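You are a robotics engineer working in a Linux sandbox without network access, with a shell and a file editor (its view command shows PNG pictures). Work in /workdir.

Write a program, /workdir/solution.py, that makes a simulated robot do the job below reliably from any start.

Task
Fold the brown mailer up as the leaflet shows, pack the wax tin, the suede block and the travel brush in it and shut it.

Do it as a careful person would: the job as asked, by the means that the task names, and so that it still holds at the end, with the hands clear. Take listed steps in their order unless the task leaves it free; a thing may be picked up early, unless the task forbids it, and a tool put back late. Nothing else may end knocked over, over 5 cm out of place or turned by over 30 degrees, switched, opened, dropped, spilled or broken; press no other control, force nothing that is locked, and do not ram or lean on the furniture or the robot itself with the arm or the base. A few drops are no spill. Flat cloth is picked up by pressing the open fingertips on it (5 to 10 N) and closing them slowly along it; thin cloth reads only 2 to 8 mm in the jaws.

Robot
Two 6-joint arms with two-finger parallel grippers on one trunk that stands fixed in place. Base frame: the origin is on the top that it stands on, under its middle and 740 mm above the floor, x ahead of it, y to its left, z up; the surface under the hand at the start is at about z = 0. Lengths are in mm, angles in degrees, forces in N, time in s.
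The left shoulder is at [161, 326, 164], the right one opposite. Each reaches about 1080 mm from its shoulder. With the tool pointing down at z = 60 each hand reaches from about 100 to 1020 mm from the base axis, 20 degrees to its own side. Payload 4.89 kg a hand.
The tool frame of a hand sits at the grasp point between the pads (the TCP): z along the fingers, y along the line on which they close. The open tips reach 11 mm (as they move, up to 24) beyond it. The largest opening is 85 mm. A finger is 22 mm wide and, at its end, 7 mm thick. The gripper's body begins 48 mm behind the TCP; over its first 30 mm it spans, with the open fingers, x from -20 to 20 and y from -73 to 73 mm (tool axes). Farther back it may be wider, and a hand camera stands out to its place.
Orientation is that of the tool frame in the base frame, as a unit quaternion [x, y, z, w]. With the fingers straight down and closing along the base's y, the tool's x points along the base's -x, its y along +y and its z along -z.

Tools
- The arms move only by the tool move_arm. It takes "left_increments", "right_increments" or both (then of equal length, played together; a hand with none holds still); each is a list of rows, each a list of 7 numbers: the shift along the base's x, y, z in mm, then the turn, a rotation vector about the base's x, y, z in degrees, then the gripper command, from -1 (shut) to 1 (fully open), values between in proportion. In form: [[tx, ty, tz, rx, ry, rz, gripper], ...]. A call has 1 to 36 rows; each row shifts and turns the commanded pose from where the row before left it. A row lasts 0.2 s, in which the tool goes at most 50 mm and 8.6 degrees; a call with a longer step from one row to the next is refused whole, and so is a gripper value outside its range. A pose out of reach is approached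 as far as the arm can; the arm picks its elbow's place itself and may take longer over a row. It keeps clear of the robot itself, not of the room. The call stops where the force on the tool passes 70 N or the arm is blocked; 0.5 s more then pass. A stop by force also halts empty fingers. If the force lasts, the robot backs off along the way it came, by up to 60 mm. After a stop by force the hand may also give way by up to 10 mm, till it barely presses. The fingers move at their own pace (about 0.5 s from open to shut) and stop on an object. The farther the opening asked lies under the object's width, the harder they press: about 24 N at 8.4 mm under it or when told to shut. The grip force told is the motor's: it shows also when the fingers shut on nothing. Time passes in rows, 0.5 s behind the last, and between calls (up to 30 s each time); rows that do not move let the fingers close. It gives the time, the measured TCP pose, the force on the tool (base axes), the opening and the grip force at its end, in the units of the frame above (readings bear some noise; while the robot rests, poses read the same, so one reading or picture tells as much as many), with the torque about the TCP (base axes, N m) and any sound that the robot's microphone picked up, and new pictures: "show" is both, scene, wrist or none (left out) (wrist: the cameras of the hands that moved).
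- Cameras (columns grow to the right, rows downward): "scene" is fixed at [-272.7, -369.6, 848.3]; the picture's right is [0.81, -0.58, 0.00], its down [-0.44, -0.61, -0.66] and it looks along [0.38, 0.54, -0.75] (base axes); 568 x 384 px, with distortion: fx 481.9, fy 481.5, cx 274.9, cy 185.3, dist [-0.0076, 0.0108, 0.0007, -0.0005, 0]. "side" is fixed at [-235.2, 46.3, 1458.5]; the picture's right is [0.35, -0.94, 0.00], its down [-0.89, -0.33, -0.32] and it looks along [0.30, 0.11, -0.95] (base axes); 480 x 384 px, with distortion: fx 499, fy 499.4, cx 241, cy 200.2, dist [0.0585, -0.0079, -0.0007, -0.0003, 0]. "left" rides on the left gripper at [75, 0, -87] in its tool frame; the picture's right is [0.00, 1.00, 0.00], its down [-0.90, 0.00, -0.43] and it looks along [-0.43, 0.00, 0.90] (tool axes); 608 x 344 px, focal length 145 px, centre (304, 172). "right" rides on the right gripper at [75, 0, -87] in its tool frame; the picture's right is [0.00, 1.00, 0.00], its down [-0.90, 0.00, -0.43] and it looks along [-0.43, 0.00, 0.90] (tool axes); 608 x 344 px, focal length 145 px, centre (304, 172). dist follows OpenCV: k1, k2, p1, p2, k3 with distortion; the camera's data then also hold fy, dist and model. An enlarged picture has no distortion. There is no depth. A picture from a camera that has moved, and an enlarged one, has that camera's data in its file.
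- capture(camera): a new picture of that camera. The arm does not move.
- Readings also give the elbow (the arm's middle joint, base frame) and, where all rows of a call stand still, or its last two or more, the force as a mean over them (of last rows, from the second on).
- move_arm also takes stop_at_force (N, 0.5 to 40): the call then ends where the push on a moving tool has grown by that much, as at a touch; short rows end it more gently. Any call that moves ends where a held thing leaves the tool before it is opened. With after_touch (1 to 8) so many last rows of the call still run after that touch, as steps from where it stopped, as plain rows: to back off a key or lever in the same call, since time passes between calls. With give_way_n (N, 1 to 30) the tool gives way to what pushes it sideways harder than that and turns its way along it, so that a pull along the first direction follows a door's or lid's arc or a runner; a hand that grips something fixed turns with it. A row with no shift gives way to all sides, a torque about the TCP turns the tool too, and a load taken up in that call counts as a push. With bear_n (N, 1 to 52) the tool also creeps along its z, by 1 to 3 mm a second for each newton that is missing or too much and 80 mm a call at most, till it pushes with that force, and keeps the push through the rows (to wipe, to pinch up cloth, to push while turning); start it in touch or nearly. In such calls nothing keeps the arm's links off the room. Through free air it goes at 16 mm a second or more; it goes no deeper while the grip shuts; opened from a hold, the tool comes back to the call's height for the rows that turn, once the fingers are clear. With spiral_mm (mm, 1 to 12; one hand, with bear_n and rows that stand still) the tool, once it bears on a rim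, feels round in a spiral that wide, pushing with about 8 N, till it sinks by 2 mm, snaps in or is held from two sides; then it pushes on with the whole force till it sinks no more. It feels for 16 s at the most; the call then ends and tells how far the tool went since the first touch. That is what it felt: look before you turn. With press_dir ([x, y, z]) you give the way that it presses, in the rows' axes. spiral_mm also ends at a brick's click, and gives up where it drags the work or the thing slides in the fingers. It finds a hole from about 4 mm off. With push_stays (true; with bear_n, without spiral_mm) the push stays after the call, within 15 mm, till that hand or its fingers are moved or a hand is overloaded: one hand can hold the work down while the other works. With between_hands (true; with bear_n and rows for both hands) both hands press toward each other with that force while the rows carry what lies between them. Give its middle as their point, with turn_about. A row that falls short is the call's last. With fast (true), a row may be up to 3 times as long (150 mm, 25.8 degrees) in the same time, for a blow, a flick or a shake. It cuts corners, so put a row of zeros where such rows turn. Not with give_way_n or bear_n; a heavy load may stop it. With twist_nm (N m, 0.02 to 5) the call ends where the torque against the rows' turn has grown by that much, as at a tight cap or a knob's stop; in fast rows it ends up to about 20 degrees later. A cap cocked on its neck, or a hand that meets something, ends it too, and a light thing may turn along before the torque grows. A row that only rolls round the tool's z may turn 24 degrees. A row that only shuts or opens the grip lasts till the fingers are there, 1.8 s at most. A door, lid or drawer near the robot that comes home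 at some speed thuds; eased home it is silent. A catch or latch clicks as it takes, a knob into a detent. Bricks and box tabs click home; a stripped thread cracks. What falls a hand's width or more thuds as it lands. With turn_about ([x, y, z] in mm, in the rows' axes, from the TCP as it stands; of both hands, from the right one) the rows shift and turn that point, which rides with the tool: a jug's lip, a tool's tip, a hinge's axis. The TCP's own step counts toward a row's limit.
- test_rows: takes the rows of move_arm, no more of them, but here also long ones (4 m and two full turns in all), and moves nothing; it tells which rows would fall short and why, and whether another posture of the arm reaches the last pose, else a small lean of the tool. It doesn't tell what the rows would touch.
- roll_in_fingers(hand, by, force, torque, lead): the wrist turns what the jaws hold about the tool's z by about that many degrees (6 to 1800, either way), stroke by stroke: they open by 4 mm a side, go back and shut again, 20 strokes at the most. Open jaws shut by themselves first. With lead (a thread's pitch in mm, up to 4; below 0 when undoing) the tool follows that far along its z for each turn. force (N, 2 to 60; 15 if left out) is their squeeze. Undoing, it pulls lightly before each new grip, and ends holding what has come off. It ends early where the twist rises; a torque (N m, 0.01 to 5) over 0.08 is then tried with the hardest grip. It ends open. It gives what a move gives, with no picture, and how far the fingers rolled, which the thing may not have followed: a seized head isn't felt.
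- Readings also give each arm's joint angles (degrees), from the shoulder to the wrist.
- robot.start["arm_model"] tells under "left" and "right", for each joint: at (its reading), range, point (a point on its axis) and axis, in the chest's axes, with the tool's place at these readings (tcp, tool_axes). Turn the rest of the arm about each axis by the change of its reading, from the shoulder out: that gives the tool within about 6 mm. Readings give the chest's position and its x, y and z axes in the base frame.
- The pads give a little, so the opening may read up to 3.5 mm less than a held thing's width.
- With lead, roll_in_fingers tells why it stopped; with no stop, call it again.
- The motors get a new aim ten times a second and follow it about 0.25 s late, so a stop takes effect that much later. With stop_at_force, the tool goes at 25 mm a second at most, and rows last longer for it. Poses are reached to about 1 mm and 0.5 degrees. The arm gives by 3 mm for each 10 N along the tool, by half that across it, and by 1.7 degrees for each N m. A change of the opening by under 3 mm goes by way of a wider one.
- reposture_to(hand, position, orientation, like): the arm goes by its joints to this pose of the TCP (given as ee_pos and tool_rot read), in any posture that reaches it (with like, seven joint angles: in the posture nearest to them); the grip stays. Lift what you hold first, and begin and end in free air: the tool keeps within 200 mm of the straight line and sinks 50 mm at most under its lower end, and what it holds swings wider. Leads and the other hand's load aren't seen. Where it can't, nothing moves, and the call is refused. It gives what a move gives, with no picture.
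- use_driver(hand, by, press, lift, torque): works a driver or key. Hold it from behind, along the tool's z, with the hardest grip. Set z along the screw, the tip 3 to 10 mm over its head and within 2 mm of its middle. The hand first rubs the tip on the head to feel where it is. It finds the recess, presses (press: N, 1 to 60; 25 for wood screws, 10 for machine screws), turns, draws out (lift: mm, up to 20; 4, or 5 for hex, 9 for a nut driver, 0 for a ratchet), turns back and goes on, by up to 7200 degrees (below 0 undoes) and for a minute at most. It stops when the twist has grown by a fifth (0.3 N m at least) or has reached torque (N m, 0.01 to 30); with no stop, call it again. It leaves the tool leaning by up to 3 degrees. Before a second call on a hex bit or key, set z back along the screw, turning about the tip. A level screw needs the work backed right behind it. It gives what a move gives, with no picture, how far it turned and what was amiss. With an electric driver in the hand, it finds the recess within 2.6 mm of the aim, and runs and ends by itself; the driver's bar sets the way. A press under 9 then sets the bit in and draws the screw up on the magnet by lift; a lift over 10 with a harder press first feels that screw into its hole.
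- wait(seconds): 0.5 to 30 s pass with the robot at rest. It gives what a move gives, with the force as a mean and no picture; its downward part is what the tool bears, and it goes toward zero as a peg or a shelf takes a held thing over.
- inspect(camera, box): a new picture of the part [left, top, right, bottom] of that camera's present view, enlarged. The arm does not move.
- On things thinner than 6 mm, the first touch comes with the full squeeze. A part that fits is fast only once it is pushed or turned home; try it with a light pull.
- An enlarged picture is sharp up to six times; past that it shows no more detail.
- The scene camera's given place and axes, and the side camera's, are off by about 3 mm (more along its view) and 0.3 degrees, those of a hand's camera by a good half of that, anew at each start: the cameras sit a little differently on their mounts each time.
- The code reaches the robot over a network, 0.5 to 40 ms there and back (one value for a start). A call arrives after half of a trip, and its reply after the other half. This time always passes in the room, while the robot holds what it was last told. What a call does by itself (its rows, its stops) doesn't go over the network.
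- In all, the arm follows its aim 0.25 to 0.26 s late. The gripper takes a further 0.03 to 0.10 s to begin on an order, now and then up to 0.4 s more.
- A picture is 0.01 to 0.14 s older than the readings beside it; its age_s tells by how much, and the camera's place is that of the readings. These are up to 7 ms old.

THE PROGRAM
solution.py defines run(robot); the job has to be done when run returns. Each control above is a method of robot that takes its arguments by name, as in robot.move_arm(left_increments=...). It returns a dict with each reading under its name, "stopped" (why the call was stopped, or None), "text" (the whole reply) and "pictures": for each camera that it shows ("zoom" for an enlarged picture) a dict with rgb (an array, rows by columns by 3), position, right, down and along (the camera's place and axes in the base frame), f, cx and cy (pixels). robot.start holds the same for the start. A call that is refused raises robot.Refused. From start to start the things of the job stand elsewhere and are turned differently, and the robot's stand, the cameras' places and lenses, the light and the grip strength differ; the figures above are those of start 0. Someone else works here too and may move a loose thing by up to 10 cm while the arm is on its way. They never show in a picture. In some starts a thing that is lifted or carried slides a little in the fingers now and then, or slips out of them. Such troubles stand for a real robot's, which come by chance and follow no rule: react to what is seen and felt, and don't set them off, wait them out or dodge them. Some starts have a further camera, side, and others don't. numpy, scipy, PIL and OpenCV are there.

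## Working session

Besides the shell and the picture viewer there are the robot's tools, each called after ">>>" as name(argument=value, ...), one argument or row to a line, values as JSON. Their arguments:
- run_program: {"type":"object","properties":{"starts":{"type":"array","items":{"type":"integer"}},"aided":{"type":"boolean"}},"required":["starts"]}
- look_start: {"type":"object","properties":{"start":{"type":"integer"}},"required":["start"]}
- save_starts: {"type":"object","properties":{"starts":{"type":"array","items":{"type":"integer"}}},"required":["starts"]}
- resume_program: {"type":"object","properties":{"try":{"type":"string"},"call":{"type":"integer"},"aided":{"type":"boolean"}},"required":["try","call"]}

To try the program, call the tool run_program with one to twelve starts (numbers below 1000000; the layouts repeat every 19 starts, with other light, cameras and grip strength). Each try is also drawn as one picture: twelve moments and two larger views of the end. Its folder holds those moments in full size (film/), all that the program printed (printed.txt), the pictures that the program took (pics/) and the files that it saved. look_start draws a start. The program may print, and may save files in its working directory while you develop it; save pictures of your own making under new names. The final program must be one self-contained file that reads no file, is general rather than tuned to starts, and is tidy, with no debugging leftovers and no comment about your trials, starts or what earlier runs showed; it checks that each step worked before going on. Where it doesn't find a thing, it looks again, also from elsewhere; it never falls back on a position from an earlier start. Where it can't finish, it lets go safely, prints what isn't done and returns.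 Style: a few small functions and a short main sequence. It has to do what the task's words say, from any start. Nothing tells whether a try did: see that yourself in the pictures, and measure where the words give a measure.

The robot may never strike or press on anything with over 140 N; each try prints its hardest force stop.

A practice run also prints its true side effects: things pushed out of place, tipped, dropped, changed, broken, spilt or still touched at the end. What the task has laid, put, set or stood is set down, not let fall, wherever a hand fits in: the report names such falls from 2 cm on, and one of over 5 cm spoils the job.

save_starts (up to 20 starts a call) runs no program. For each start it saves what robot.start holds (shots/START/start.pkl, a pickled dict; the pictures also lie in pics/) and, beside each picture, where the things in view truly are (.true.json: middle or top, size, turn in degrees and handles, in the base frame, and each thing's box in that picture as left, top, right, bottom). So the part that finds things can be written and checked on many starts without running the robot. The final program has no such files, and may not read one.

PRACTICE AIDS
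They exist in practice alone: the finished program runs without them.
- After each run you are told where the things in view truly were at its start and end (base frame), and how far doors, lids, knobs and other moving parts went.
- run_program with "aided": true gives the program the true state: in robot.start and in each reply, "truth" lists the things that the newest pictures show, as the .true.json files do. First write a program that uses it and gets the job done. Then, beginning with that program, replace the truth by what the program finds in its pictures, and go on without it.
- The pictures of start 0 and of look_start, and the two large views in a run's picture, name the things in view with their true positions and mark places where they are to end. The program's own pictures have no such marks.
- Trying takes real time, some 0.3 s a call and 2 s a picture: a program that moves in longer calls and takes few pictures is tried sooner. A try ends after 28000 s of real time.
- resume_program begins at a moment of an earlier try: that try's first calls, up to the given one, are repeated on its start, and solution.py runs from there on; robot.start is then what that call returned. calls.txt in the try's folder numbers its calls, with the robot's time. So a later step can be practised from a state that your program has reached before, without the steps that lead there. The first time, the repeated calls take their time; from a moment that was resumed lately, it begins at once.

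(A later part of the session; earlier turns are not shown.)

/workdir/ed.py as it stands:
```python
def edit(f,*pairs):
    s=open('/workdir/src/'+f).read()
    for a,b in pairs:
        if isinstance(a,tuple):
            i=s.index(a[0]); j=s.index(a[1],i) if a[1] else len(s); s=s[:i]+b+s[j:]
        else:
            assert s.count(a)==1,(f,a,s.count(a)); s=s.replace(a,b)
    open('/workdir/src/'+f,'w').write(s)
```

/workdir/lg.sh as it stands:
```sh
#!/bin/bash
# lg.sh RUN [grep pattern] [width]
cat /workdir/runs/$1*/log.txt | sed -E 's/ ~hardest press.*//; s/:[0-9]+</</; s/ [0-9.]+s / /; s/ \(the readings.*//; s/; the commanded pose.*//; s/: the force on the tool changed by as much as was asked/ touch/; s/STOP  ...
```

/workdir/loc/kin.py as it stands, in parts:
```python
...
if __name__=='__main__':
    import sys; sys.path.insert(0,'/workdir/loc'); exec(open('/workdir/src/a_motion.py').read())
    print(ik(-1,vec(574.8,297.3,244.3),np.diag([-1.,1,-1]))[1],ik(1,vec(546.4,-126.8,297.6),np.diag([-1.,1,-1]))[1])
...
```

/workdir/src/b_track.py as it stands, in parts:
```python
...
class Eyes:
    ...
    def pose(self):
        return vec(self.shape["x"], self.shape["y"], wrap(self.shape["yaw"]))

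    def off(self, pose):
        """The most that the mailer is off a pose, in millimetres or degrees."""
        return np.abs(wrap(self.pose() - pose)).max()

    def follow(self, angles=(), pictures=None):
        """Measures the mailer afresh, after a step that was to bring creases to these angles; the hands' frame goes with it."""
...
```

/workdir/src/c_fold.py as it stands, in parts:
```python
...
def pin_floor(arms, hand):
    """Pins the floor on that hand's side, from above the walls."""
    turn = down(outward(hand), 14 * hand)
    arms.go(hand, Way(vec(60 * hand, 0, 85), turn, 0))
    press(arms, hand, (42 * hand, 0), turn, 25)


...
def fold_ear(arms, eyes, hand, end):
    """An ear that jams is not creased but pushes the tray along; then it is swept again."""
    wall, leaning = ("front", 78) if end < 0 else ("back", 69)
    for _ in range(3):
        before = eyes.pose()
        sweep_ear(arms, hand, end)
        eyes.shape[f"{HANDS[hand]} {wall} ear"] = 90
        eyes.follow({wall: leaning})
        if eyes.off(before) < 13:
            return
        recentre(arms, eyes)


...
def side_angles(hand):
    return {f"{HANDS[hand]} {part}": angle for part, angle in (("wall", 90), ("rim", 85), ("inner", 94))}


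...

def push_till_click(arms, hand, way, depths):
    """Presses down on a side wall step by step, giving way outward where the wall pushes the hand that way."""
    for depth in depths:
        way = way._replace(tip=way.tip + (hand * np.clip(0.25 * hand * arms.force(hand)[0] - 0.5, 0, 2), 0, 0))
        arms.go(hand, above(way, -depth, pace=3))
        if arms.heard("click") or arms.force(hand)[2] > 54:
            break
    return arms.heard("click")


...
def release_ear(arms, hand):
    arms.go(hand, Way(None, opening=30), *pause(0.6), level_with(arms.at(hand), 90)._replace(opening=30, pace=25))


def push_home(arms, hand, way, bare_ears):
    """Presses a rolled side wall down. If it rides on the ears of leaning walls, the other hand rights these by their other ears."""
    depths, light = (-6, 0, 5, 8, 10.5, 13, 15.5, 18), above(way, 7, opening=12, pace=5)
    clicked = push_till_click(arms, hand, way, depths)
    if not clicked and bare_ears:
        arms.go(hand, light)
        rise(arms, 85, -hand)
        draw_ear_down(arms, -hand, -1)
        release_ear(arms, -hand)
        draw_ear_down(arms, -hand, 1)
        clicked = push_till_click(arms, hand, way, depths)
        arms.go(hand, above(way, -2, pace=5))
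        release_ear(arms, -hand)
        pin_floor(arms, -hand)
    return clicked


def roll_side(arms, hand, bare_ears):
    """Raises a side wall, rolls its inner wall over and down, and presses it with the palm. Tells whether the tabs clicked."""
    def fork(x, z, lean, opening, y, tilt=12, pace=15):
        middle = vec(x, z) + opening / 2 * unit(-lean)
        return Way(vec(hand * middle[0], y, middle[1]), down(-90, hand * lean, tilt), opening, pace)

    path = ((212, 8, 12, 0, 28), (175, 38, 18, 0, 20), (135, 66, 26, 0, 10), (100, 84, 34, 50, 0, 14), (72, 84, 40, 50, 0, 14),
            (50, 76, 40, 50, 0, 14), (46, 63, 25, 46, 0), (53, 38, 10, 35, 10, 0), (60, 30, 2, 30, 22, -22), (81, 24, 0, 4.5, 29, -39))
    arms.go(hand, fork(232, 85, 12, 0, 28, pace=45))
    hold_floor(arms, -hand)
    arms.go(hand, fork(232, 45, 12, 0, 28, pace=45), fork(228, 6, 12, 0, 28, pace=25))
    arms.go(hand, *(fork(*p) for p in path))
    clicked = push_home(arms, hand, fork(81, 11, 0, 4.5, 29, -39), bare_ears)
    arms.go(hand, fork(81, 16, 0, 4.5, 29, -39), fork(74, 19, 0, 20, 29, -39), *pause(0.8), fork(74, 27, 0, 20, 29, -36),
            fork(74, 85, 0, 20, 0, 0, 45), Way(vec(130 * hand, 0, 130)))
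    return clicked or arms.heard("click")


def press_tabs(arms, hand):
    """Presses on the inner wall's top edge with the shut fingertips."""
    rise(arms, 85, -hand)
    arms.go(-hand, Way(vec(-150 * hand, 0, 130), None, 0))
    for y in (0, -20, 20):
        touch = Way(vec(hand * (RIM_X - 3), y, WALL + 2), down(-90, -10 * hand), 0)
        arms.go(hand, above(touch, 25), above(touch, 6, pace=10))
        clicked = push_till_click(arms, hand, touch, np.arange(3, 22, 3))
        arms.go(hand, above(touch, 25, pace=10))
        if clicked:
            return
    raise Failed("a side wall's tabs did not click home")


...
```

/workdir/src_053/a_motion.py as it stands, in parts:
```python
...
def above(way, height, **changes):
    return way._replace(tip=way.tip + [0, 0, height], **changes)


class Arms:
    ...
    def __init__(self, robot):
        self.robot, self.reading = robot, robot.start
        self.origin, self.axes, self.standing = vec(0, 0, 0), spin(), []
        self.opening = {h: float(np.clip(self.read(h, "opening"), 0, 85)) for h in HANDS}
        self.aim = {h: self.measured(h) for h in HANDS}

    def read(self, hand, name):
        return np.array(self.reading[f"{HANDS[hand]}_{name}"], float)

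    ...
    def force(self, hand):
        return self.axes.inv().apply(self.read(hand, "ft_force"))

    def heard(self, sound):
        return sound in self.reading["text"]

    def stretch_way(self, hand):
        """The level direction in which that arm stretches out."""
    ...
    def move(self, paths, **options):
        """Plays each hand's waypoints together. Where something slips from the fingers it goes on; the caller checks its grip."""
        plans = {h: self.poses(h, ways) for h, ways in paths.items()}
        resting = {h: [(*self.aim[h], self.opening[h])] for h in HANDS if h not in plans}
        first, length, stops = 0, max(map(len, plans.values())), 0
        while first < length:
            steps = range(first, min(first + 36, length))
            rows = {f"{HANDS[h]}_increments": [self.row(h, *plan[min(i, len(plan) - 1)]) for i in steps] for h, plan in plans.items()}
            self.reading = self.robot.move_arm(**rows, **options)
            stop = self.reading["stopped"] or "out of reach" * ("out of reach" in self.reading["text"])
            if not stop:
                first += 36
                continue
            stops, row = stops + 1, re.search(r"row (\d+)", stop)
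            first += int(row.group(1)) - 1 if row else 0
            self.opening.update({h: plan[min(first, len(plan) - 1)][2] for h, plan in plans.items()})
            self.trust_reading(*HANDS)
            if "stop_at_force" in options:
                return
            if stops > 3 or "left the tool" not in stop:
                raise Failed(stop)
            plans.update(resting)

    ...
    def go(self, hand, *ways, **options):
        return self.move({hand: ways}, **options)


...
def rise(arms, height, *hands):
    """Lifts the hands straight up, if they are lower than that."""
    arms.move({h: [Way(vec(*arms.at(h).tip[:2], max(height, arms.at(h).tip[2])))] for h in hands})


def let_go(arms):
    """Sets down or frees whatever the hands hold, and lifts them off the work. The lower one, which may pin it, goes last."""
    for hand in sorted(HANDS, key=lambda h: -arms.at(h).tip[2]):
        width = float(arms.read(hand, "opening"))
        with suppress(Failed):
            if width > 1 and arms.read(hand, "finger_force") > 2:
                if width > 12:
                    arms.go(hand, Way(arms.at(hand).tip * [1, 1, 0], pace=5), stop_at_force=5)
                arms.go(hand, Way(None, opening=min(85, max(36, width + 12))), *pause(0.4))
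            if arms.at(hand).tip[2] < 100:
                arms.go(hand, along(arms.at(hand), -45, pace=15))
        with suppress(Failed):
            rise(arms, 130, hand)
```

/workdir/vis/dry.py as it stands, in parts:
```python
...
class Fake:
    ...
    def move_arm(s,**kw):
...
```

```bash
cd /workdir && ls && ls runs/059_start418 && grep -c pin_floor src/c_fold.py solution.py; ./lg.sh 059_start418 '.' 200 | tail -62
```

```text
__pycache__
b.sh
ed.py
exp
geo.py
lg.sh
loc
pics
rect.py
runs
s2.pk
shots
sm.py
solution.py
src
src_044
src_053
src_old
start0
v
v.png
v1.png
v2.png
vis
calls.txt
film.png
log.txt
printed.txt
rec.pk
solution.py
src/c_fold.py:3
solution.py:3
52 SEE set_down<transfer p29 [50 166 234] 254/269 err[ 1.4 -1.   0.2]
52 LOOK set_down<transfer p29 suede block [338.5 281.5 134.5] sc[1.09, 1.27] err[ 0.5 -0.5 -0.5] z8
59   c31 stand_by<pick L[-238 186 279]
63   c32 pick<transfer R[-32 378 74]
63 LOOK relocate<pick p33 travel brush [378.5 -31.  124.5] sc[0.71, 0.83] err[-0.5  0.   0.5] z11
65   c34 pick<transfer R[-32 382 43] o54.3
65 LOOK pick<transfer p35 travel brush [377.5 -29.  127. ] sc[0.69, 0.81] err[-1.5  2.   3. ] z11
68   c36 pick<transfer R[-34 380 26] o27.8
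74   c37 set_down<transfer R[101 554 25] o27.8
74   c38 lower<set_down R[101 553 25] o27.8
76   c39 lower<set_down R[100 553 10] e[-0.6 -0.7 7.1] o27.8 STOP row 5 (right hand) touch
78   c40 set_down<transfer R[101 553 86] o35.8
78 SEE set_down<transfer p41 [51 165 234] 166/174 err[1.9 0.  0. ]
78 LOOK set_down<transfer p41 travel brush [ 440.  -238.    91.5] sc[0.74, 0.89] err[ 0.  -1.   1.5] z11
84   c43 stand_by<grab_flap R[165 477 279]
87   c44 grab_flap<fetch_blank L[28 139 51]
94   c45 grab_flap<fetch_blank R[30 277 59]
94 SEE grab_flap<fetch_blank p46 [52 166 234] 129/132 err[ 0.3 -0.3 -0.1]
96   c48 press<grab_flap L[28 138 15]
97   c49 press<grab_flap L[26 138 3] e[-0.4 -0.1 8.8] lF[-2 -6 31]
98   c50 lift_flap<grab_flap lF[-1 -5 31] R[30 276 41]
98 SEE lift_flap<grab_flap p51 [52 167 234] 104/105 err[-0.2 -0.6 -0.1] tuck=-0(0)
99   c53 catch_edge<lift_flap lF[-2 -5 31] R[28 278 3]
100   c54 catch_edge<lift_flap lF[-2 -5 31] R[27 278 0] rF[1 0 3]
102   c55 catch_edge<lift_flap lF[-1 -6 30] R[28 273 0] e[-2.3 4.9 1.3] rF[-4 14 1]
105   c56 catch_edge<lift_flap lF[-3 -5 30] R[28 245 49] e[-2. 1.7 4.3] rF[1 7 8]
106   c57 lift_flap<grab_flap lF[-2 -6 30] R[29 277 43]
106 SEE lift_flap<grab_flap p58 [52 167 234] 98/99 err[-0.2 -0.4 -0.1] tuck=25(26)
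113   c60 grab_flap<fetch_blank lF[-1 -6 31] R[30 243 60] o34.0
116   c61 close_on<grab_flap lF[-1 -4 30] R[31 219 23] rF[3 2 1] o2.1
116   c62 grab_flap<fetch_blank L[25 138 45]
120   c63 stand_by<grab_flap L[-242 185 283] e[-4.8 1.1 3. ]
121   c64 drag<fetch_blank R[14 264 23] o2.1
122   c65 drag<fetch_blank R[-4 307 23] o2.1
123   c66 drag<fetch_blank R[-20 348 23] o2.1
124   c67 drag<fetch_blank R[-38 384 23] o2.1
125   c68 drag<fetch_blank R[-53 421 23] o2.1
126   c69 drag<fetch_blank R[-67 454 24] o2.1
126 SEE drag<fetch_blank p70 [239 -16 -91] 362/383 err[ 1.6 -0.5 -0. ]
130   c72 lead_over<fold_back_wall L[-2 -25 49]
130 SEE lead_over<fold_back_wall p73 [239 -15 -90] 328/334 err[ 0.2 -0.4  0.2]
131   c75 press<lead_over L[-1 -24 13]
133   c76 press<lead_over L[0 -24 4] e[0.4 0.3 10.6] lF[-3 -4 24]
134   c77 bear<press L[0 -24 4] e[0.4 0.3 15.1] lF[-9 -5 35]
137   c78 lead<lead_over lF[0 -1 3] R[29 138 163] e[-0.9 150.5 -16.8] o6.5 STOP row 13 (left hand): the force on the tool passed its limit at 70 N
137 FAILED lead<lead_over stopped in row 13 (left hand): the force on the tool passed its limit at 70 N
138   c79 let_go<fold lF[-1 -1 4] R[29 139 163] o3.1
139   c80 let_go<fold L[-11 -35 44]
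140   c81 let_go<fold L[-12 -35 130]
146   c82 overview<look_over L[-176 80 214] R[144 82 213] o2.3
146 SEE look_over<fold p83 [239 -15 -90] 31/121 err[  12.8 -108.9   89.6] back=0(23) lid=0(1) tuck=58(48)
146 SEE seek_blank<look_over p83 [335 10 180] 75/154 err[ 12.9 -12.8   0. ] back=0(23) tuck=58(48)
152   c85 overview<look_over L[-6 -100 329] R[-6 119 329] o2.3
155   c88 overview<look_over L[-64 -420 327] e[1.3 -0.4 -3.2] R[-64 441 328] o2.3
155 SEE look_over<fold p86 [335 10 180] 9/21 err[   9.6 -253.6   -4.9] back=0(19) lid=0(-1) tuck=58(33) Rw=0(12)
161   c91 overview<look_over L[64 -139 301] R[64 160 299] o2.3
163   c94 overview<look_over L[-25 -320 309] R[-26 338 309] o2.3
163 SEE look_over<fold p92 [335 10 180] 53/287 err[ -76.2 -169.2   -9.9] back=0(20) lid=0(-0) tuck=58(40)
167   c97 let_go<run L[-25 -320 309]
168   c98 let_go<run R[-26 338 310] o35.9
169   c99 let_go<run R[-26 338 310] o35.9
169 END cpu 27
```

```bash
cd /workdir && sed -n 76,82p runs/059_start418/calls.txt | cut -c1-400; echo; grep -h "lead<lead_over" runs/05[039]_start4*/log.txt | grep -E "STOP" | cut -c1-220; echo; for s in 412 413 414 415 416 417 458 459 460 461 468; do echo "== $s"; ./lg.sh 059_start$s 'STOP|FAILED' 190 | grep -v touch; done
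```

```text
76 133.0 s move_arm
77 133.9 s move_arm
78 137.0 s move_arm
79 137.7 s move_arm
80 138.9 s move_arm
81 139.8 s move_arm
82 146.2 s move_arm


== 412
== 413
== 414
== 415
90 FAILED turn_blank<fetch_blank the blank lies too near the robot for both hands
112   c54 slide_blank<fetch_blank R[33 -49 2] e[-28.3 84.5 0.6] STOP row 9 (right hand): the force on the tool passed its limit at 70 N
112 FAILED slide_blank<fetch_blank stopped in row 9 (right hand): the force on the tool passed its limit at 70 N
112 FAILED turn_blank<fetch_blank the blank lies too near the robot for both hands
== 416
297   c155 roll_side<fold_side lF[0 0 2] R[78 26 28] e[-5.7 -2.8 4.1] o6.4 STOP row 27 (right hand): the held thing left the tool
== 417
== 458
308   c161 roll_side<fold_side R[83 28 26] o11.3 STOP row 27 (right hand): the held thing left the tool
== 459
== 460
== 461
== 468
17   c8 pick<transfer L[-303 -12 190] e[-110.5 -17.9 124.9] STOP row 18 (left hand): the arm was blocked (arm near the robot's body)
17 FAILED pick<transfer stopped in row 18 (left hand): the arm was blocked (arm near the robot's body)
392 FAILED press_tabs<fold_side a side wall's tabs did not click home
```

View /workdir/runs/059_start418/film.png

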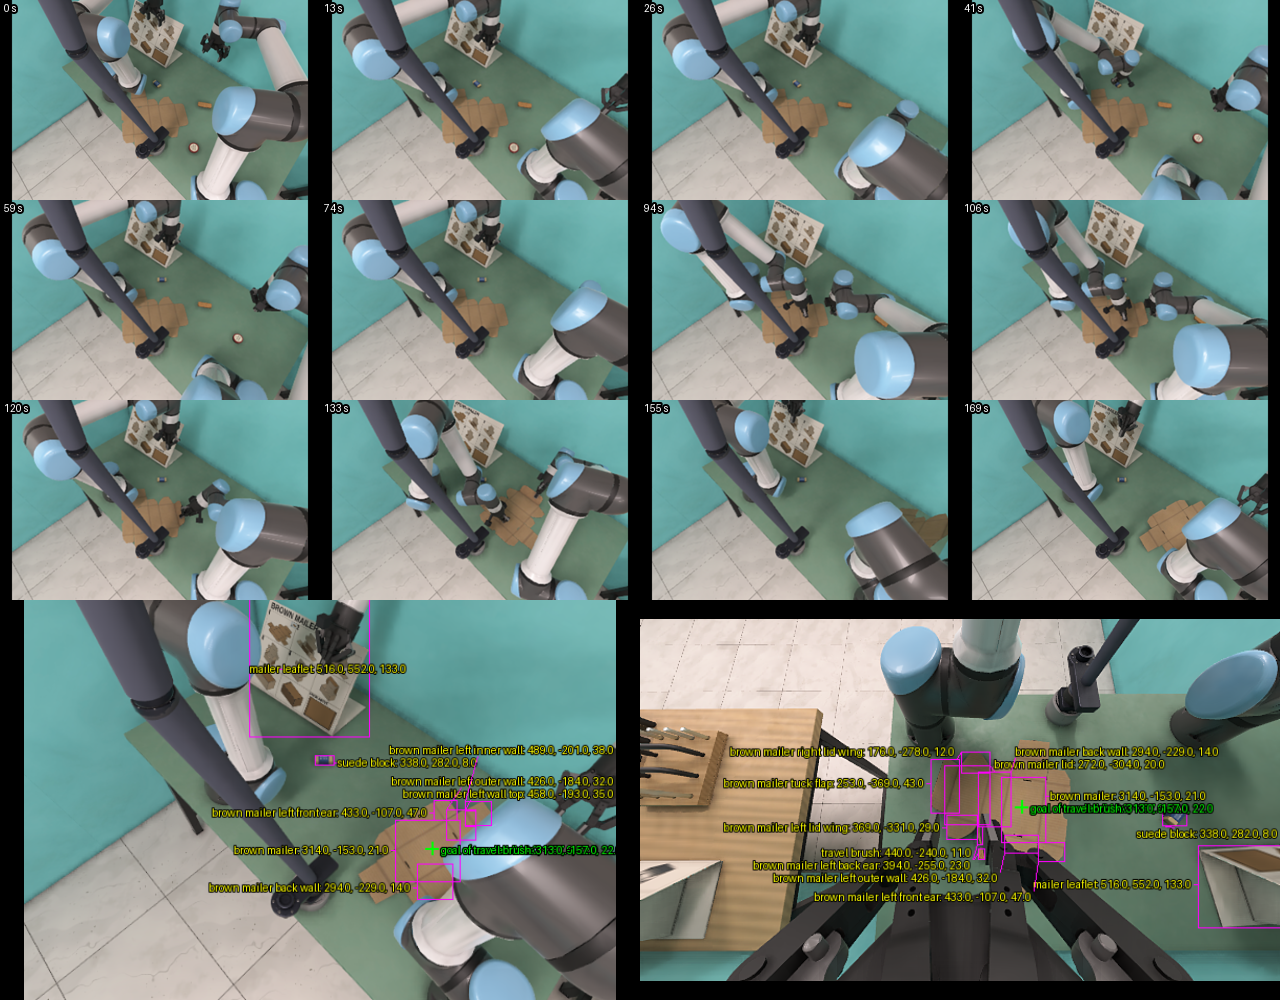

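```bash
cd /workdir && cat > /tmp/e1.py <<'EOF'
from ed import edit
edit('a_motion.py',
('''            if width > 1 and arms.read(hand, "finger_force") > 2:
''','''            if width > arms.opening[hand] + 1:
'''))
EOF
PYTHONPATH=. python3 /tmp/e1.py; ./lg.sh 059_start468 '.' 190 | awk '$1>=300 && $1<=480' | grep -vE "press<|catch_edge|lift_flap<" | head -80
```

```text
309   c160 roll_side<fold_side lF[-6 -4 32] R[233 28 85]
310   c161 hold_floor<roll_side L[124 -8 82] e[2. -0.2 -2.9] R[233 28 85]
311   c162 pin_floor<hold_floor L[-58 -1 83] e[2.3 -1.2 -1.6]
315   c165 roll_side<fold_side lF[0 -4 22] R[229 28 5]
321   c166 roll_side<fold_side lF[-2 0 21] R[82 28 26] rF[-1 -4 6] o6.8
322   c167 push_till_click<push_home lF[-1 0 22] R[83 29 20] e[-0.7 0.1 3.3] rF[1 0 8] o6.8
323   c168 push_till_click<push_home lF[-2 -1 21] R[83 29 17] e[-0.5 0.1 5.5] rF[0 2 15] o6.8
324   c169 push_till_click<push_home lF[-2 -1 22] R[83 28 14] e[-0.6 -0.6 8.2] rF[1 0 24] o7.2
325   c170 push_till_click<push_home lF[-1 0 21] R[83 28 14] e[-0.7 -0.9 10.5] rF[2 2 32] o7.2
325   c171 push_till_click<push_home lF[-2 -1 20] R[83 28 13] e[-0.8 -1.2 12.5] rF[3 -1 40] o7.2
326   c172 push_till_click<push_home lF[-2 -1 21] R[83 28 13] e[-1.1 -1.3 14.8] rF[4 -2 48] o7.2
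327   c173 push_till_click<push_home lF[-2 -1 21] R[83 28 12] e[-1.4 -1.3 17. ] rF[0 -1 53] o7.2
327   c174 push_till_click<push_home lF[-1 -1 21] R[82 28 12] e[-1.6 -1.3 19.3] rF[1 -6 55] o6.7
329   c175 push_home<roll_side lF[-2 0 21] R[84 30 18] o11.6 ~heard: click
330   c176 push_home<roll_side L[-42 -1 86]
334   c177 draw_ear_down<push_home L[-84 -26 85] o30.0
337   c178 draw_ear_down<push_home L[-83 -24 19] e[0.7 -2.7 9.3] lF[-3 -9 27] o1.9
340   c179 release_ear<push_home L[-83 -23 91] o30.0
341   c180 draw_ear_down<push_home L[-85 22 84] e[-1.3 -2.9 -0.9] o30.0
344   c181 draw_ear_down<push_home L[-82 26 20] e[1. 4.9 10.3] lF[-5 0 24] o1.8
345   c182 push_till_click<push_home lF[-4 0 23] R[85 29 18] rF[8 -1 7] o6.9
346   c183 push_till_click<push_home lF[-4 1 23] R[85 29 15] e[0.1 0.5 4.3] rF[1 0 10] o6.9
347   c184 push_till_click<push_home lF[-5 -1 22] R[85 29 13] e[0. -0.1 7.3] rF[3 -2 19] o6.9
348   c185 push_till_click<push_home lF[-4 -1 22] R[85 29 13] e[-0.1 -0.5 9.7] rF[3 -1 31] o6.9
349   c186 push_till_click<push_home lF[-3 -1 22] R[85 28 12] e[-0.3 -0.6 11.8] rF[2 -2 38] o6.9
350   c187 push_till_click<push_home lF[-5 -1 22] R[85 28 12] e[-0.3 -0.7 14.2] rF[3 -2 46] o6.9
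350   c188 push_till_click<push_home lF[-4 -1 20] R[85 28 12] e[-0.3 -1. 16.3] rF[1 -2 54] o6.9
352   c189 push_home<roll_side lF[-4 0 21] R[85 28 12] e[1.6 -0.9 3.5] rF[4 0 10] o6.9
354   c190 release_ear<push_home L[-84 23 92] e[-0.4 2.4 2.3] o29.7 rF[2 1 12]
357   c191 pin_floor<push_home L[-59 2 86] rF[2 0 11]
363   c194 roll_side<fold_side lF[-3 -5 25] R[131 -2 129] o20.3
363 SEE fold_side<fold p195 [246 -17 -88] 199/218 err[-1.  -1.5 -0.4] Rw=88(90) Rr=85(94) Ri=94(85)
364   c197 press_tabs<fold_side L[-41 1 85]
366   c198 press_tabs<fold_side L[-148 0 131]
367   c199 press_tabs<fold_side R[81 0 71]
368   c200 push_till_click<press_tabs R[81 0 63] rF[0 -2 7]
369   c201 push_till_click<press_tabs R[80 0 63] e[-0.1 -0.2 4.9] rF[2 -2 15]
370   c202 push_till_click<press_tabs R[80 0 62] e[-0.2 0.2 7.8] rF[5 -6 20]
371   c203 push_till_click<press_tabs R[80 0 62] e[-0.9 0.2 10.6] rF[3 -7 29]
372   c204 push_till_click<press_tabs R[80 0 62] e[-1.1 0.3 13.6] rF[4 -9 37]
372   c205 push_till_click<press_tabs R[80 0 62] e[-1.6 0.4 16.5] rF[6 -12 47]
373   c206 push_till_click<press_tabs R[80 1 62] e[-2.6 0.5 19.3] rF[2 -10 54]
375   c207 press_tabs<fold_side R[81 0 89]
376   c208 press_tabs<fold_side R[81 -21 69]
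377   c209 push_till_click<press_tabs R[81 -20 63] rF[0 -1 6]
378   c210 push_till_click<press_tabs R[80 -20 63] e[-0.3 -0.3 4.8] rF[-1 -2 12]
379   c211 push_till_click<press_tabs R[80 -20 62] e[-0.3 -0.2 7.7] rF[0 -5 20]
379   c212 push_till_click<press_tabs R[80 -20 62] e[-0.4 -0. 10.7] rF[5 -5 30]
380   c213 push_till_click<press_tabs R[80 -20 62] e[-1. 0. 13.5] rF[0 -7 38]
381   c214 push_till_click<press_tabs R[80 -20 62] e[-1.1 0.1 16.4] rF[2 -10 47]
382   c215 push_till_click<press_tabs R[80 -20 62] e[-1.1 0.3 19.4] rF[4 -13 56]
383   c216 press_tabs<fold_side R[80 -20 88]
384   c217 press_tabs<fold_side R[81 21 69]
386   c218 push_till_click<press_tabs R[80 21 63] rF[1 -2 6]
386   c219 push_till_click<press_tabs R[80 21 62] e[-0.8 0.9 4.6] rF[1 -1 13]
387   c220 push_till_click<press_tabs R[80 21 62] e[-0.9 0.9 7.5] rF[2 -3 18]
388   c221 push_till_click<press_tabs R[80 21 62] e[-0.9 1. 10.4] rF[2 -5 27]
389   c222 push_till_click<press_tabs R[80 21 62] e[-1. 1.1 13.3] rF[2 -6 36]
390   c223 push_till_click<press_tabs R[80 21 62] e[-1.2 1.2 16.2] rF[5 -9 44]
390   c224 push_till_click<press_tabs R[80 21 62] e[-1.9 1.3 19.1] rF[1 -8 52]
392   c225 press_tabs<fold_side R[80 20 89]
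392 FAILED press_tabs<fold_side a side wall's tabs did not click home
393   c226 let_go<fold L[-149 0 130]
394   c227 let_go<fold R[73 20 133]
395   c228 let_go<fold R[73 20 133]
399   c229 overview<look_over L[-173 82 214] R[146 68 218]
399 SEE look_over<fold p230 [249 -16 -87] 439/467 err[-0.9  0.2 -0.2] front=92 back=88 Rw=89(90) Rr=85(97) Ri=94(83)
401   c232 lift_side<fold_side L[-172 79 214] R[146 65 218]
404   c233 lift_side<fold_side L[-230 23 84] R[-123 -8 85]
408   c236 bear<press R[-122 -7 4] e[0.1 0.9 13.2] rF[8 -4 30]
420   c247 roll_side<fold_side L[-233 28 84] rF[10 -4 30]
421   c248 hold_floor<roll_side L[-233 28 84] R[-122 -9 85]
423   c249 pin_floor<hold_floor R[61 0 84]
426   c252 roll_side<fold_side L[-229 27 6] rF[2 -6 22]
432   c253 roll_side<fold_side L[-83 29 26] lF[2 -3 5] o6.2 rF[2 -2 23]
434   c254 push_till_click<push_home L[-83 30 19] lF[-1 -1 6] o6.2 rF[1 -2 21]
434   c255 push_till_click<push_home L[-83 30 16] e[-0.2 0.7 4.8] lF[2 1 14] o6.2 rF[2 -2 22]
435   c256 push_till_click<push_home L[-83 30 14] e[-0.2 0.5 7.8] lF[1 1 24] o6.2 rF[1 -2 22] ~heard: click
439   c257 roll_side<fold_side L[-131 0 128] o20.0 rF[1 -1 22]
439 SEE fold<fold_tray p258 [252 -16 -87] 245/248 err[-0.7 -0.3 -0. ] front=91(91) back=88(87) Lw=91 Lr=85(88) Li=94 Rr=85(96) Ri=94(83)
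```

```bash
cd /workdir && cat > /tmp/e1.py <<'EOF'
from ed import edit
edit('a_motion.py',
('''        self.robot, self.reading = robot, robot.start
''','''        self.robot, self.reading, self.clicked = robot, robot.start, False
'''),
('''    def heard(self, sound):
        return sound in self.reading["text"]

''',''),
('''            self.reading = self.robot.move_arm(**rows, **options)
''','''            self.reading = self.robot.move_arm(**rows, **options)
            self.clicked |= "click" in self.reading["text"]
'''))
edit('c_fold.py',
('''        if arms.heard("click") or arms.force(hand)[2] > 54:
            break
    return arms.heard("click")
''','''        if arms.clicked or arms.force(hand)[2] > 54:
            return
'''),
('''    depths, light = (-6, 0, 5, 8, 10.5, 13, 15.5, 18), above(way, 7, opening=12, pace=5)
    clicked = push_till_click(arms, hand, way, depths)
    if not clicked and bare_ears:
        arms.go(hand, light)
        rise(arms, 85, -hand)
''','''    depths = (-6, 0, 5, 8, 10.5, 13, 15.5, 18)
    push_till_click(arms, hand, way, depths)
    if not arms.clicked:
        arms.go(hand, above(way, 7, opening=12, pace=5))
    if bare_ears and not arms.clicked:
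        rise(arms, 85, -hand)
'''),
('''        clicked = push_till_click(arms, hand, way, depths)
        arms.go(hand, above(way, -2, pace=5))
        release_ear(arms, -hand)
        pin_floor(arms, -hand)
    return clicked
''','''        push_till_click(arms, hand, way, depths)
        arms.go(hand, above(way, -2, pace=5))
        release_ear(arms, -hand)
        pin_floor(arms, -hand)
'''),
('''and presses it with the palm. Tells whether the tabs clicked."""''','''and presses it with the palm until the tabs click."""'''),
('''    clicked = push_home(arms, hand, fork(81, 11, 0, 4.5, 29, -39), bare_ears)
''','''    push_home(arms, hand, fork(81, 11, 0, 4.5, 29, -39), bare_ears)
'''),
('''    return clicked or arms.heard("click")
''',''),
('''        clicked = push_till_click(arms, hand, touch, np.arange(3, 22, 3))
        arms.go(hand, above(touch, 25, pace=10))
        if clicked:
''','''        push_till_click(arms, hand, touch, np.arange(3, 22, 3))
        arms.go(hand, above(touch, 25, pace=10))
        if arms.clicked:
'''),
('''    before = eyes.pose()
    if not roll_side(arms, hand, eyes.shape[other] < 15):
        upright = eyes.follow(side_angles(hand))[wall] > 80
        if upright and eyes.recognised and eyes.off(before) < 13:
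            press_tabs(arms, hand)
''','''    before, arms.clicked = eyes.pose(), False
    roll_side(arms, hand, eyes.shape[other] < 15)
    if not arms.clicked and eyes.follow(side_angles(hand))[wall] > 80 and eyes.recognised and eyes.off(before) < 13:
        press_tabs(arms, hand)
'''))
EOF
PYTHONPATH=. python3 /tmp/e1.py; grep -n "heard\|clicked" src/*.py; cat sm.py; python3 sm.py '059*' | cut -c1-220
```

```text
src/a_motion.py:83:        self.robot, self.reading, self.clicked = robot, robot.start, False
src/a_motion.py:151:            self.clicked |= "click" in self.reading["text"]
src/c_fold.py:322:        if arms.clicked or arms.force(hand)[2] > 54:
src/c_fold.py:342:    if not arms.clicked:
src/c_fold.py:344:    if bare_ears and not arms.clicked:
src/c_fold.py:381:        if arms.clicked:
src/c_fold.py:394:    before, arms.clicked = eyes.pose(), False
src/c_fold.py:396:    if not arms.clicked and eyes.follow(side_angles(hand))[wall] > 80 and eyes.recognised and eyes.off(before) < 13:
import sys,re,glob
# compact summary: sequence of steps with counts, troubles
for a in sys.argv[1:]:
  for d in sorted(glob.glob('/workdir/runs/'+a)):
    out=[];last=None
    for l in open(d+'/log.txt'):
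        l=re.sub(r':\d+<','<',l)
        t=l.split()[0]
        if ' SEE fold<' in l or ' SEE fold_side' in l:
            b=re.findall(r'(\w+)=(-?\d+)(?:\((-?\d+)\))?',l); out.append(f"{t}:"+','.join(f"{k}{v}"+(f"({w})" if w and abs(int(v)-int(w))>4 else '') for k,v,w in b[:2 if b[0][0] in('front','Rfe','Lfe','back') else 1]))
        elif ' FAILED' in l: out.append(f"{t}:FAIL[{l.split('FAILED')[1].strip()[:90]}]")
        elif 'left the tool' in l: out.append(f'{t}:SLIP')
        elif 'catch_edge' in l and last!='c': out.append('c')
        elif 'press_tabs' in l and last!='t': out.append('TABS')
        elif ' SEARCH' in l and 'survey' not in l: out.append(f'{t}:SEARCH')
        elif 'CRASH' in l: out.append('CRASH')
        last='c' if 'catch_edge' in l or (last=='c' and 'bear<' in l) else 't' if 'press_tabs' in l else None
    print(d.split('/')[-1],' '.join(out))
059_start412 c 166:back79,lid-36 c 199:front89,Lfe-13 238:Rfe90,Rbe90 271:Lfe90,Lbe90 292:front89,back81 c 334:front88,back82 c 376:front90,back81 480:back83,lid-5 503:back83,lid-5 522:back87,lid43 542:tuck66 571:lid91 5
059_start413 c c 219:back80,lid-33 244:front87,Lfe-8 284:front86(77),Rfe90(95) 319:Lfe90,Lbe90 340:front86,back81 c 413:front90,back91 c c 464:front90,back91 624:back89,lid-13 648:back87,lid-9 666:back88,lid40 687:tuck64
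059_start414 c c 234:back1(81),lid1(-37) 269:front85,Lfe-8 307:Rfe90,Rbe90 341:Lfe90,Lbe90 362:front87,back84 c 403:front90,back82 c 444:front93(87),back81 633:back86,lid-8 656:back86,lid-8 675:back86,lid40 695:tuck60 72
059_start415 90:FAIL[turn_blank<fetch_blank the blank lies too near the robot for both hands] 112:FAIL[slide_blank<fetch_blank stopped in row 9 (right hand): the force on the tool passed its li] 112:FAIL[turn_blank<fetch
059_start416 c 130:back81,lid-34 c 163:front89,Lfe-12 201:Rfe90(95),Rbe90 234:Lfe90,Lbe90 255:front87,back82 c c 297:SLIP 305:front90,back81 c 347:front86,back82 463:back84,lid-9 485:back85,lid-8 504:back86,lid40 524:tuc
059_start417 c 128:back79,lid-37 c 162:front89,Lfe-13 202:Rfe90,Rbe90 236:Lfe90,Lbe90 257:front89,back81 c 298:front87,back82 c 338:front90,back81 500:back84,lid-8 524:back84,lid-6 542:back88,lid40 562:tuck65 592:lid88 6
059_start418 c 137:FAIL[lead<lead_over stopped in row 13 (left hand): the force on the tool passed its limit at 70]
059_start458 c 145:back81,lid-37 c 178:front89,Lfe-13 218:Rfe90,Rbe90 253:Lfe90,Lbe90 274:front89,back82 c 308:SLIP 316:front86,back80 c 357:front90,back82 490:back86,lid-12 514:back86,lid-10 532:back89,lid39 553:tuck64 
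059_start459 c 191:back82,lid-38 c 225:front88,Lfe-13 263:Rfe90,Rbe90 297:Lfe90,Lbe90 318:front88,back83 c 359:front90,back82 c 400:front90,back82 533:back87,lid-15 556:back87,lid-11 574:back89,lid37 595:tuck63 625:lid84
059_start460 c 171:back76(82),lid-22(-36) c 214:front89,Lfe-13 254:Rfe90(95),Rbe90 288:Lfe90,Lbe90 309:front89,back83 c 350:front87,back82 c 392:front89,back83 494:back85,lid-8 517:back85,lid-8 535:back88,lid39 555:tuck6
059_start461 c 168:back81,lid-34 c 204:front89,Lfe-13 243:Rfe90,Rbe90 277:Lfe90,Lbe90 298:front89,back83 c 339:front89,back83 c 383:front89,back85 483:back85,lid-11 506:back85,lid-11 525:back90,lid37 546:tuck63 576:lid92
059_start468 17:FAIL[pick<transfer stopped in row 18 (left hand): the arm was blocked (arm near the robot's bod] c 161:back81,lid-34 c 194:front89,Lfe-12 233:Rfe90,Rbe90 267:Lfe90,Lbe90 288:front88,back82 c 363:Rw88 TABS
```

```bash
cd /workdir && cat src/b_see.py src/b_spot.py
```

```text
def both_halves(*outline):
    return [*outline, *((-x, y) for x, y in outline[::-1])]


def blank_panels():
    """Each panel's parent, a point and the direction of its crease, and its outline on the flat blank."""
    ear = [(83.5, 51.5), (125, 51.5), (128.5, 55), (128.5, 93), (103, 107.5), (83.5, 109)]
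    wing = [(77.5, 112.5), (90, 116), (100, 121), (110, 128), (120, 138), (131.5, 152), (131.5, 181.5), (77.5, 200)]
    corner = [vec(52, 239.5) + 22 * unit(a) for a in range(0, 91, 15)]
    notch = [vec(0, -110) + 10.5 * unit(a) for a in (0, 30, 60)]
    panels = {"floor": (None, (0, 0), (1, 0), both_halves((85.8, -48.7), (85.8, 48.7))),
              "front": ("floor", (0, -48.7), (-1, 0), both_halves((83.5, -48.7), (83.5, -110), *notch, (0, -99.5))),
              "back": ("floor", (0, 48.7), (1, 0), both_halves((83.5, 48.7), (83.5, 110.4))),
              "lid": ("back", (0, 110.4), (1, 0), both_halves((77.5, 110.4), (77.5, 205.3))),
              "tuck": ("lid", (0, 205.3), (1, 0), both_halves((74, 205.3), *corner))}
    for hand, side in HANDS.items():
        for name, parent, outline in (("front ear", "front", np.multiply(ear, (1, -1))), ("back ear", "back", ear), ("wing", "lid", wing),
                                      ("wall", "floor", [(85.8, -49), (147.8, -49), (147.8, 49), (85.8, 49)]),
                                      ("rim", f"{side} wall", [(147.8, -47), (152.3, -47), (152.3, 47), (147.8, 47)]),
                                      ("inner", f"{side} rim", [(152.3, -46.5), (213.3, -43.3), (213.3, 43.3), (152.3, 46.5)])):
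            panels[f"{side} {name}"] = (parent, (hand * outline[0][0], 0), (0, -hand), np.multiply(outline, (hand, 1)))
    return panels


PANELS = blank_panels()
CREASES = list(PANELS)[1:]


def edge_pairs(outline):
    """Points every few millimetres round an outline, each followed by one a little farther on."""
    points = []
    for a, b in zip(np.array(outline), np.roll(outline, -1, 0)):
        count = int(np.linalg.norm(b - a) / 6)
        points += [a + (b - a) * (k + 0.5 + step) / count for k in range(count) for step in (0, 0.1)]
    return points


CORNERS = [np.array([(*p, 0, 1) for p in panel[3]]) for panel in PANELS.values()]
EDGES = [np.array([(*p, 0, 1) for p in edge_pairs(panel[3])]) for panel in PANELS.values()]


def folded(shape, points):
    """Each panel's points in the base frame, for a shape that gives x, y, yaw and the creases' angles."""
    frames = {}
    for name, (parent, point, axis, _) in PANELS.items():
        frame = np.eye(4)
        if parent:
            frame[:3, :3] = cv2.Rodrigues(np.radians(shape[name]) * vec(*axis, 0))[0]
            frame[:3, 3] = vec(*point, 0) - frame[:3, :2] @ point
        else:
            frame[:3, :3], frame[:3, 3] = cv2.Rodrigues(np.radians([0, 0, shape["yaw"]]))[0], (shape["x"], shape["y"], CARD / 2)
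        frames[name] = frames.get(parent, np.eye(4)) @ frame
    return [p @ frame[:3].T for p, frame in zip(points, frames.values())]


def flat(x, y, yaw):
    return {"x": x, "y": y, "yaw": yaw, **dict.fromkeys(CREASES, 0.0)}


def camera_axes(picture):
    return np.array([picture["right"], picture["down"], picture["along"]])


def in_view(picture, points):
    return (points - picture["position"]) @ camera_axes(picture).T


def pixels(picture, seen):
    return seen[..., :2] / np.maximum(seen[..., 2:], 1) * picture["f"] + (picture["cx"] - 0.5, picture["cy"] - 0.5)


def sample(image, where):
    return cv2.remap(image, where.astype(np.float32), None, cv2.INTER_LINEAR, borderValue=0)


def ramp(values, low, high):
    return np.clip((values - low) / (high - low), 0, 1).astype(np.float32)


# Edges of the open gripper in its own camera's view, in the tool frame: two ends, and a step toward the background.
GRIPPER_EDGES = (((-10.4, 42.6, 5), (-10.4, 42.6, -25), (0, -0.9, 0)), ((11.6, 43.6, 8.1), (11.6, 48, 8.1), (0, 0, 0.9)),
                 ((12.6, 8, -49.4), (12.6, 12, -49.4), (0, 0, 0.45)))


def mount_error(picture, place, turn):
    """How far a hand's camera sits off its given place, along its own axes, from where it sees the dark gripper."""
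    errors = np.mgrid[-4:4:25j, -4:4:25j, -7:7:43j].reshape(3, -1).T
    green, contrast = cv2.GaussianBlur(picture["rgb"][..., 1].astype(np.float32), (0, 0), 0.8), 0
    for side in (-1, 1):
        points = np.vstack([(np.linspace(a, b, 5) + np.multiply(step, side)) * (1, y, 1) for a, b, step in GRIPPER_EDGES for y in (-1, 1)])
        contrast += side * sample(green, pixels(picture, in_view(picture, place + turn.apply(points)) - errors[:, None])).sum(axis=1)
    return errors[np.argmax(contrast - (errors ** 2).sum(axis=1))]


TABLE_TINT = (-18, 17)


def tints(picture):
    """How warm, how yellow and how bright each pixel is. The first two are ratios of the channels, which shade hardly changes."""
    r, g, b = 100 * np.log(cv2.GaussianBlur(picture["rgb"].astype(np.float32), (0, 0), 0.8) + 8).transpose(2, 0, 1)
    return np.dstack([r - g, g - b, g])


def colour_cast(picture):
    """How far a camera's tints are off, judged by the green table top between the arms."""
    top = sample(tints(picture), pixels(picture, in_view(picture, np.mgrid[0:260:5, -340:340:5, :1][..., 0].T)))
    return np.float32([*np.median(top[(top[..., 0] < -4) & (top[..., 2] > 410)], axis=0)[:2] - TABLE_TINT, 0])


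def tinted(picture, cast):
    """Adds colour maps to a picture."""
    warm, yellow, g = (tints(picture) - cast).transpose(2, 0, 1)
    brown = np.clip((yellow + 0.5 * warm - 24) / 12, -1, 1)
    card = brown * np.where(brown > 0, ramp(yellow, 14, 24), np.maximum(ramp(-warm, 2, 8) * ramp(g, 350, 390), ramp(g, 460, 485)))
    green = -warm * ramp(yellow + 0.4 * warm, -2, 4) * ramp(g, 385, 400)
    table = ramp(green / np.median(np.append(green[green > 6], 20)), 0.3, 0.5)
    return {**picture, "card": card, "table": table, "thing": 1 - table, "red": ramp(warm - yellow, 8, 35),
            "blue": ramp(-yellow, 15, 40), "orange": ramp(warm + yellow + (g + warm - 480) / 5, 35, 95), "light": (g + warm) / 100}


def silhouette(picture, outlines):
    mask = np.zeros(picture["rgb"].shape[:2], np.uint8)
    for outline in outlines:
        seen, kept = in_view(picture, outline), []
        for a, b in zip(seen, np.roll(seen, -1, 0)):
            kept += [a] * int(a[2] > 8) + [a + (b - a) * (8 - a[2]) / (b[2] - a[2] + 1e-9)] * int((a[2] > 8) != (b[2] > 8))
        if kept:
            cv2.fillPoly(mask, [np.int32(8 * pixels(picture, np.array(kept)))], 1, shift=3)
    return mask


def agreement(shape, pictures):
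    """Card pixels under a shape speak for it. Others speak more strongly against it, as other things are brown too."""
    outlines = folded(shape, CORNERS)
    covered = np.concatenate([p["card"][silhouette(p, outlines) > 0] for p in pictures])
    return float(np.minimum(covered, 3 * covered).sum())


def edge_errors(picture, shape, points, reach):
    """How many mm the card's outline lies off the model's, at the points where that shows; and how each change moves them."""
    seen, mask = in_view(picture, points), silhouette(picture, folded(shape, CORNERS))
    place, scale = pixels(picture, seen[:, ::2]), seen[0, ::2, 2] / picture["f"]
    normal = (pixels(picture, seen[0, 1::2]) - place[0]) @ [[0, 1], [-1, 0]]
    normal /= np.linalg.norm(normal, axis=1, keepdims=True) + 1e-9
    inside = sample(mask, place[0, :, None] + normal[:, None] * vec(-2.5, 2.5)[:, None]).astype(int) @ (1, -1)
    normal *= inside[:, None]
    steps = np.arange(-reach - 4, reach + 5)
    profile = sample(picture["card"], place[0, :, None] + normal[:, None] * steps[:, None])
    smooth = cv2.blur(profile, (3, 1))
    clear = np.minimum(smooth[:, 1:-7], -smooth[:, 7:-1])
    best = np.argmax(clear - 0.3 * (steps[4:-4] / reach) ** 2, axis=1)
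    window = np.take_along_axis(profile, best[:, None] + np.arange(9), axis=1)
    offset = best - reach - 4.5 + ramp(window, -0.3, 0.3).sum(axis=1)
    good = (clear.max(axis=1) > 0.4) & (seen[0, ::2, 2] > 25)
    moves = np.einsum("pni,ni->np", place[1:] - place[0], normal)
    return (offset * scale - CARD / 2)[good], (moves * scale[:, None])[good]


def fitted(guess, doubts, pictures):
    """The shape near the guess whose outline best meets the pictures; doubts tells what may be off, and how far."""
    shape, spread = dict(guess), vec(*doubts.values())
    for reach, near in ((30, 12), (20, 8), (14, 5), (10, 3), (8, 2), (6, 1.5), (6, 1.5)):
        points = np.array([np.vstack(folded(s, EDGES)) for s in (shape, *({**shape, k: shape[k] + 0.1} for k in doubts))])
        errors, moves = map(np.concatenate, zip(*(edge_errors(p, shape, points, reach) for p in pictures)))
        moves, strayed, step = 10 * moves, vec(*(shape[k] - guess[k] for k in doubts)), np.zeros(len(doubts))
        for _ in range(4):
            weighted = moves.T / (1 + ((errors - moves @ step) / near) ** 2) ** 2 / (2 * near) ** 2
            step = np.linalg.solve(weighted @ moves + np.diag(spread ** -2), weighted @ errors - strayed / spread ** 2)
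        shape.update({k: shape[k] + change for k, change in zip(doubts, step)})
    return shape, errors


def bent_onto(shape, before, angles, pictures):
    """Bends creases that were to get these angles till the shape covers the card best; the angles have the benefit of the doubt."""
    def score(shape):
        sunk = -np.vstack(folded(shape, CORNERS))[:, 2].min()
        overbent = sum(max(0, shape[k] - max(0, before[k], angles[k]) - 8) for k in angles)
        return agreement(shape, pictures) - 3 * sum(abs(shape[k] - angles[k]) for k in angles) - 100 * (max(0, sunk - 5) + overbent)

    def bent(shape, crease, by, undone):
        return {**shape, crease: shape[crease] + by, **{k: shape[k] - by * undone for k in angles if PANELS[k][0] == crease}}

    starts = [{k: before[k] + part * (angles[k] - before[k]) for k in angles} for part in np.linspace(1, 0, 5)]
    shape = max(({**shape, **start} for start in (*starts, dict.fromkeys(angles, 0))), key=score)
    for k, angle in angles.items():
        shape = max(({**shape, k: value} for value in {shape[k], *np.linspace(before[k], angle, 5), 0, angle / 3, -angle / 2}), key=score)
    for step in (16, 8, 8, 4):
        for k in angles:
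            carries = any(PANELS[other][0] == k for other in angles)
            shape = max([shape, *(bent(shape, k, by, undone) for by in (-step, step) for undone in {0, carries})], key=score)
    return shape


def shifted_onto(shape, pictures):
    """Slides and turns a shape till it covers the card in the pictures best."""
    for step in (40, 40, 25, 25, 15, 15, 8, 8, 4):
        for key, size in (("x", step), ("y", step), ("yaw", step / 4)):
            shape = max(({**shape, key: shape[key] + way * size} for way in (0, -1, 1)), key=lambda s: agreement(s, pictures))
    return shape


def oblong(length, width, middle=0.0):
    return np.array(both_halves((length / 2, -width / 2), (length / 2, width / 2))) + (middle, 0)


def disc(radius):
    return np.array([radius * unit(a) for a in range(0, 360, 15)])


# A mark on an item: its colour map, its outlines on the top, how far it runs down the sides,
# the contrast that other things reach too, and by how much the mark usually exceeds that.
Mark = namedtuple("Mark", "colour outlines depth stray usual")
# An item, with its place in the box, whether it lies across the box there, and the lean of the hand that packs it.
Item = namedtuple("Item", "size outline marks place across lean")
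BLOCK_ENDS = [oblong(13, 27, x) for x in (-22.5, 22.5)]
ITEMS = {
    "wax tin": Item((52, 52, 17), disc(26), [Mark("red", [disc(26)], 8, 0, 0.25), Mark("light", [disc(20)], 0, 0, 0.6)], (19, -13), False, 0),
    "suede block": Item((58, 27, 16), oblong(58, 27), [Mark("blue", [oblong(32, 27)], 16, 0, 0.4), Mark("light", BLOCK_ENDS, 0, 0, 0.3)], (16, 30.5), False, -10),
    "travel brush": Item((80, 28, 22), oblong(80, 28), [Mark("orange", [oblong(80, 28)], 14, 0.18, 0.45)], (-32, 3.5), True, 0),
}


class Area:
    """A rectangle of the table, cut into square cells."""

    def __init__(self, low, high, cell):
        self.cell = cell
        self.xy = np.dstack(np.meshgrid(np.arange(low[0], high[0], cell), np.arange(low[1], high[1], cell)))

    def seen(self, picture, colour, z):
        """One of a picture's colour maps as it would look from straight above, for things at that height."""
        return sample(picture[colour], pixels(picture, in_view(picture, np.insert(self.xy, 2, z, axis=2))))

    def distance(self, point):
        return np.linalg.norm(self.xy - point[:2], axis=2)

    def clearance(self, mask):
        """Each cell's distance to the nearest marked one."""
        return np.minimum(cv2.distanceTransform(np.uint8(mask == 0), cv2.DIST_L2, 5), 1000) * self.cell

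    def marked(self, outlines):
        mask = np.zeros(self.xy.shape[:2], np.uint8)
        for outline in outlines:
            cv2.fillPoly(mask, [np.int32(8 * (outline[:, :2] - self.xy[0, 0]) / self.cell)], 1, shift=3)
        return mask


def placed(outline, x, y, yaw):
    return outline[:, :2] @ [unit(yaw), unit(yaw + 90)] + (x, y)


def stencil(outlines, cell, beside=(), spared=()):
    """A filter for the contrast of outlines with their surroundings. What is beside them counts as part, unless it is spared."""
    half = cell * np.ceil((np.abs(np.vstack([*outlines, *beside, *spared])).max() + 12) / cell)
    square = Area((-half, -half), (half + cell / 2,) * 2, cell)
    inside = square.marked(outlines) | square.marked(beside) & ~square.marked(spared)
    around = (square.clearance(inside) <= 5 + cell) & (inside == 0)
    return np.float32(inside / inside.sum() - around / around.sum())


def best_match(area, yaws, score):
    """The highest of score(yaw) over the area, and its x, y and yaw."""
    peaks = [(cv2.minMaxLoc(score(yaw)), yaw) for yaw in yaws]
    (_, value, _, (column, row)), yaw = max(peaks, key=lambda peak: peak[0][1])
    return value, vec(*area.xy[row, column], yaw)


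def spot_blank(pictures):
    area, outlines = Area((-250, -600), (650, 600), 5), folded(flat(0, 0, 0), CORNERS)
    card = sum(area.seen(p, "card", CARD) for p in pictures) / len(pictures)
    return best_match(area, range(0, 360, 4), lambda yaw: cv2.filter2D(card, -1, stencil([placed(o, 0, 0, yaw) for o in outlines], area.cell)))


def spot_item(item, pictures, area, allowed, yaws, near=None):
    """How clearly the pictures show that item in an area, and where. Told a place near it, it also reckons with its sides."""
    top, eye = item.size[2], pictures[0]["position"]

    def contrast(seen, yaw, outlines, depth):
        outlines = [placed(o, 0, 0, yaw) for o in outlines]
        sides = [] if near is None else [o + (eye[:2] - near[:2] - o) * d / (eye[2] - top + d) for o in outlines for d in np.linspace(0, depth, 6)]
        return cv2.filter2D(seen, -1, stencil(outlines, area.cell, sides, [placed(item.outline, 0, 0, yaw)]))

    def score(yaw):
        marks = [(contrast(seen, yaw, outlines, depth) - stray) / usual for seen, (_, outlines, depth, stray, usual) in zip(maps, item.marks)]
        return np.maximum(marks, 0).prod(axis=0) ** (1 / len(marks)) * allowed

    maps = [sum(area.seen(p, mark.colour, top) for p in pictures) / len(pictures) for mark in item.marks]
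    return best_match(area, [0] if item.size[0] == item.size[1] else yaws, score)
```

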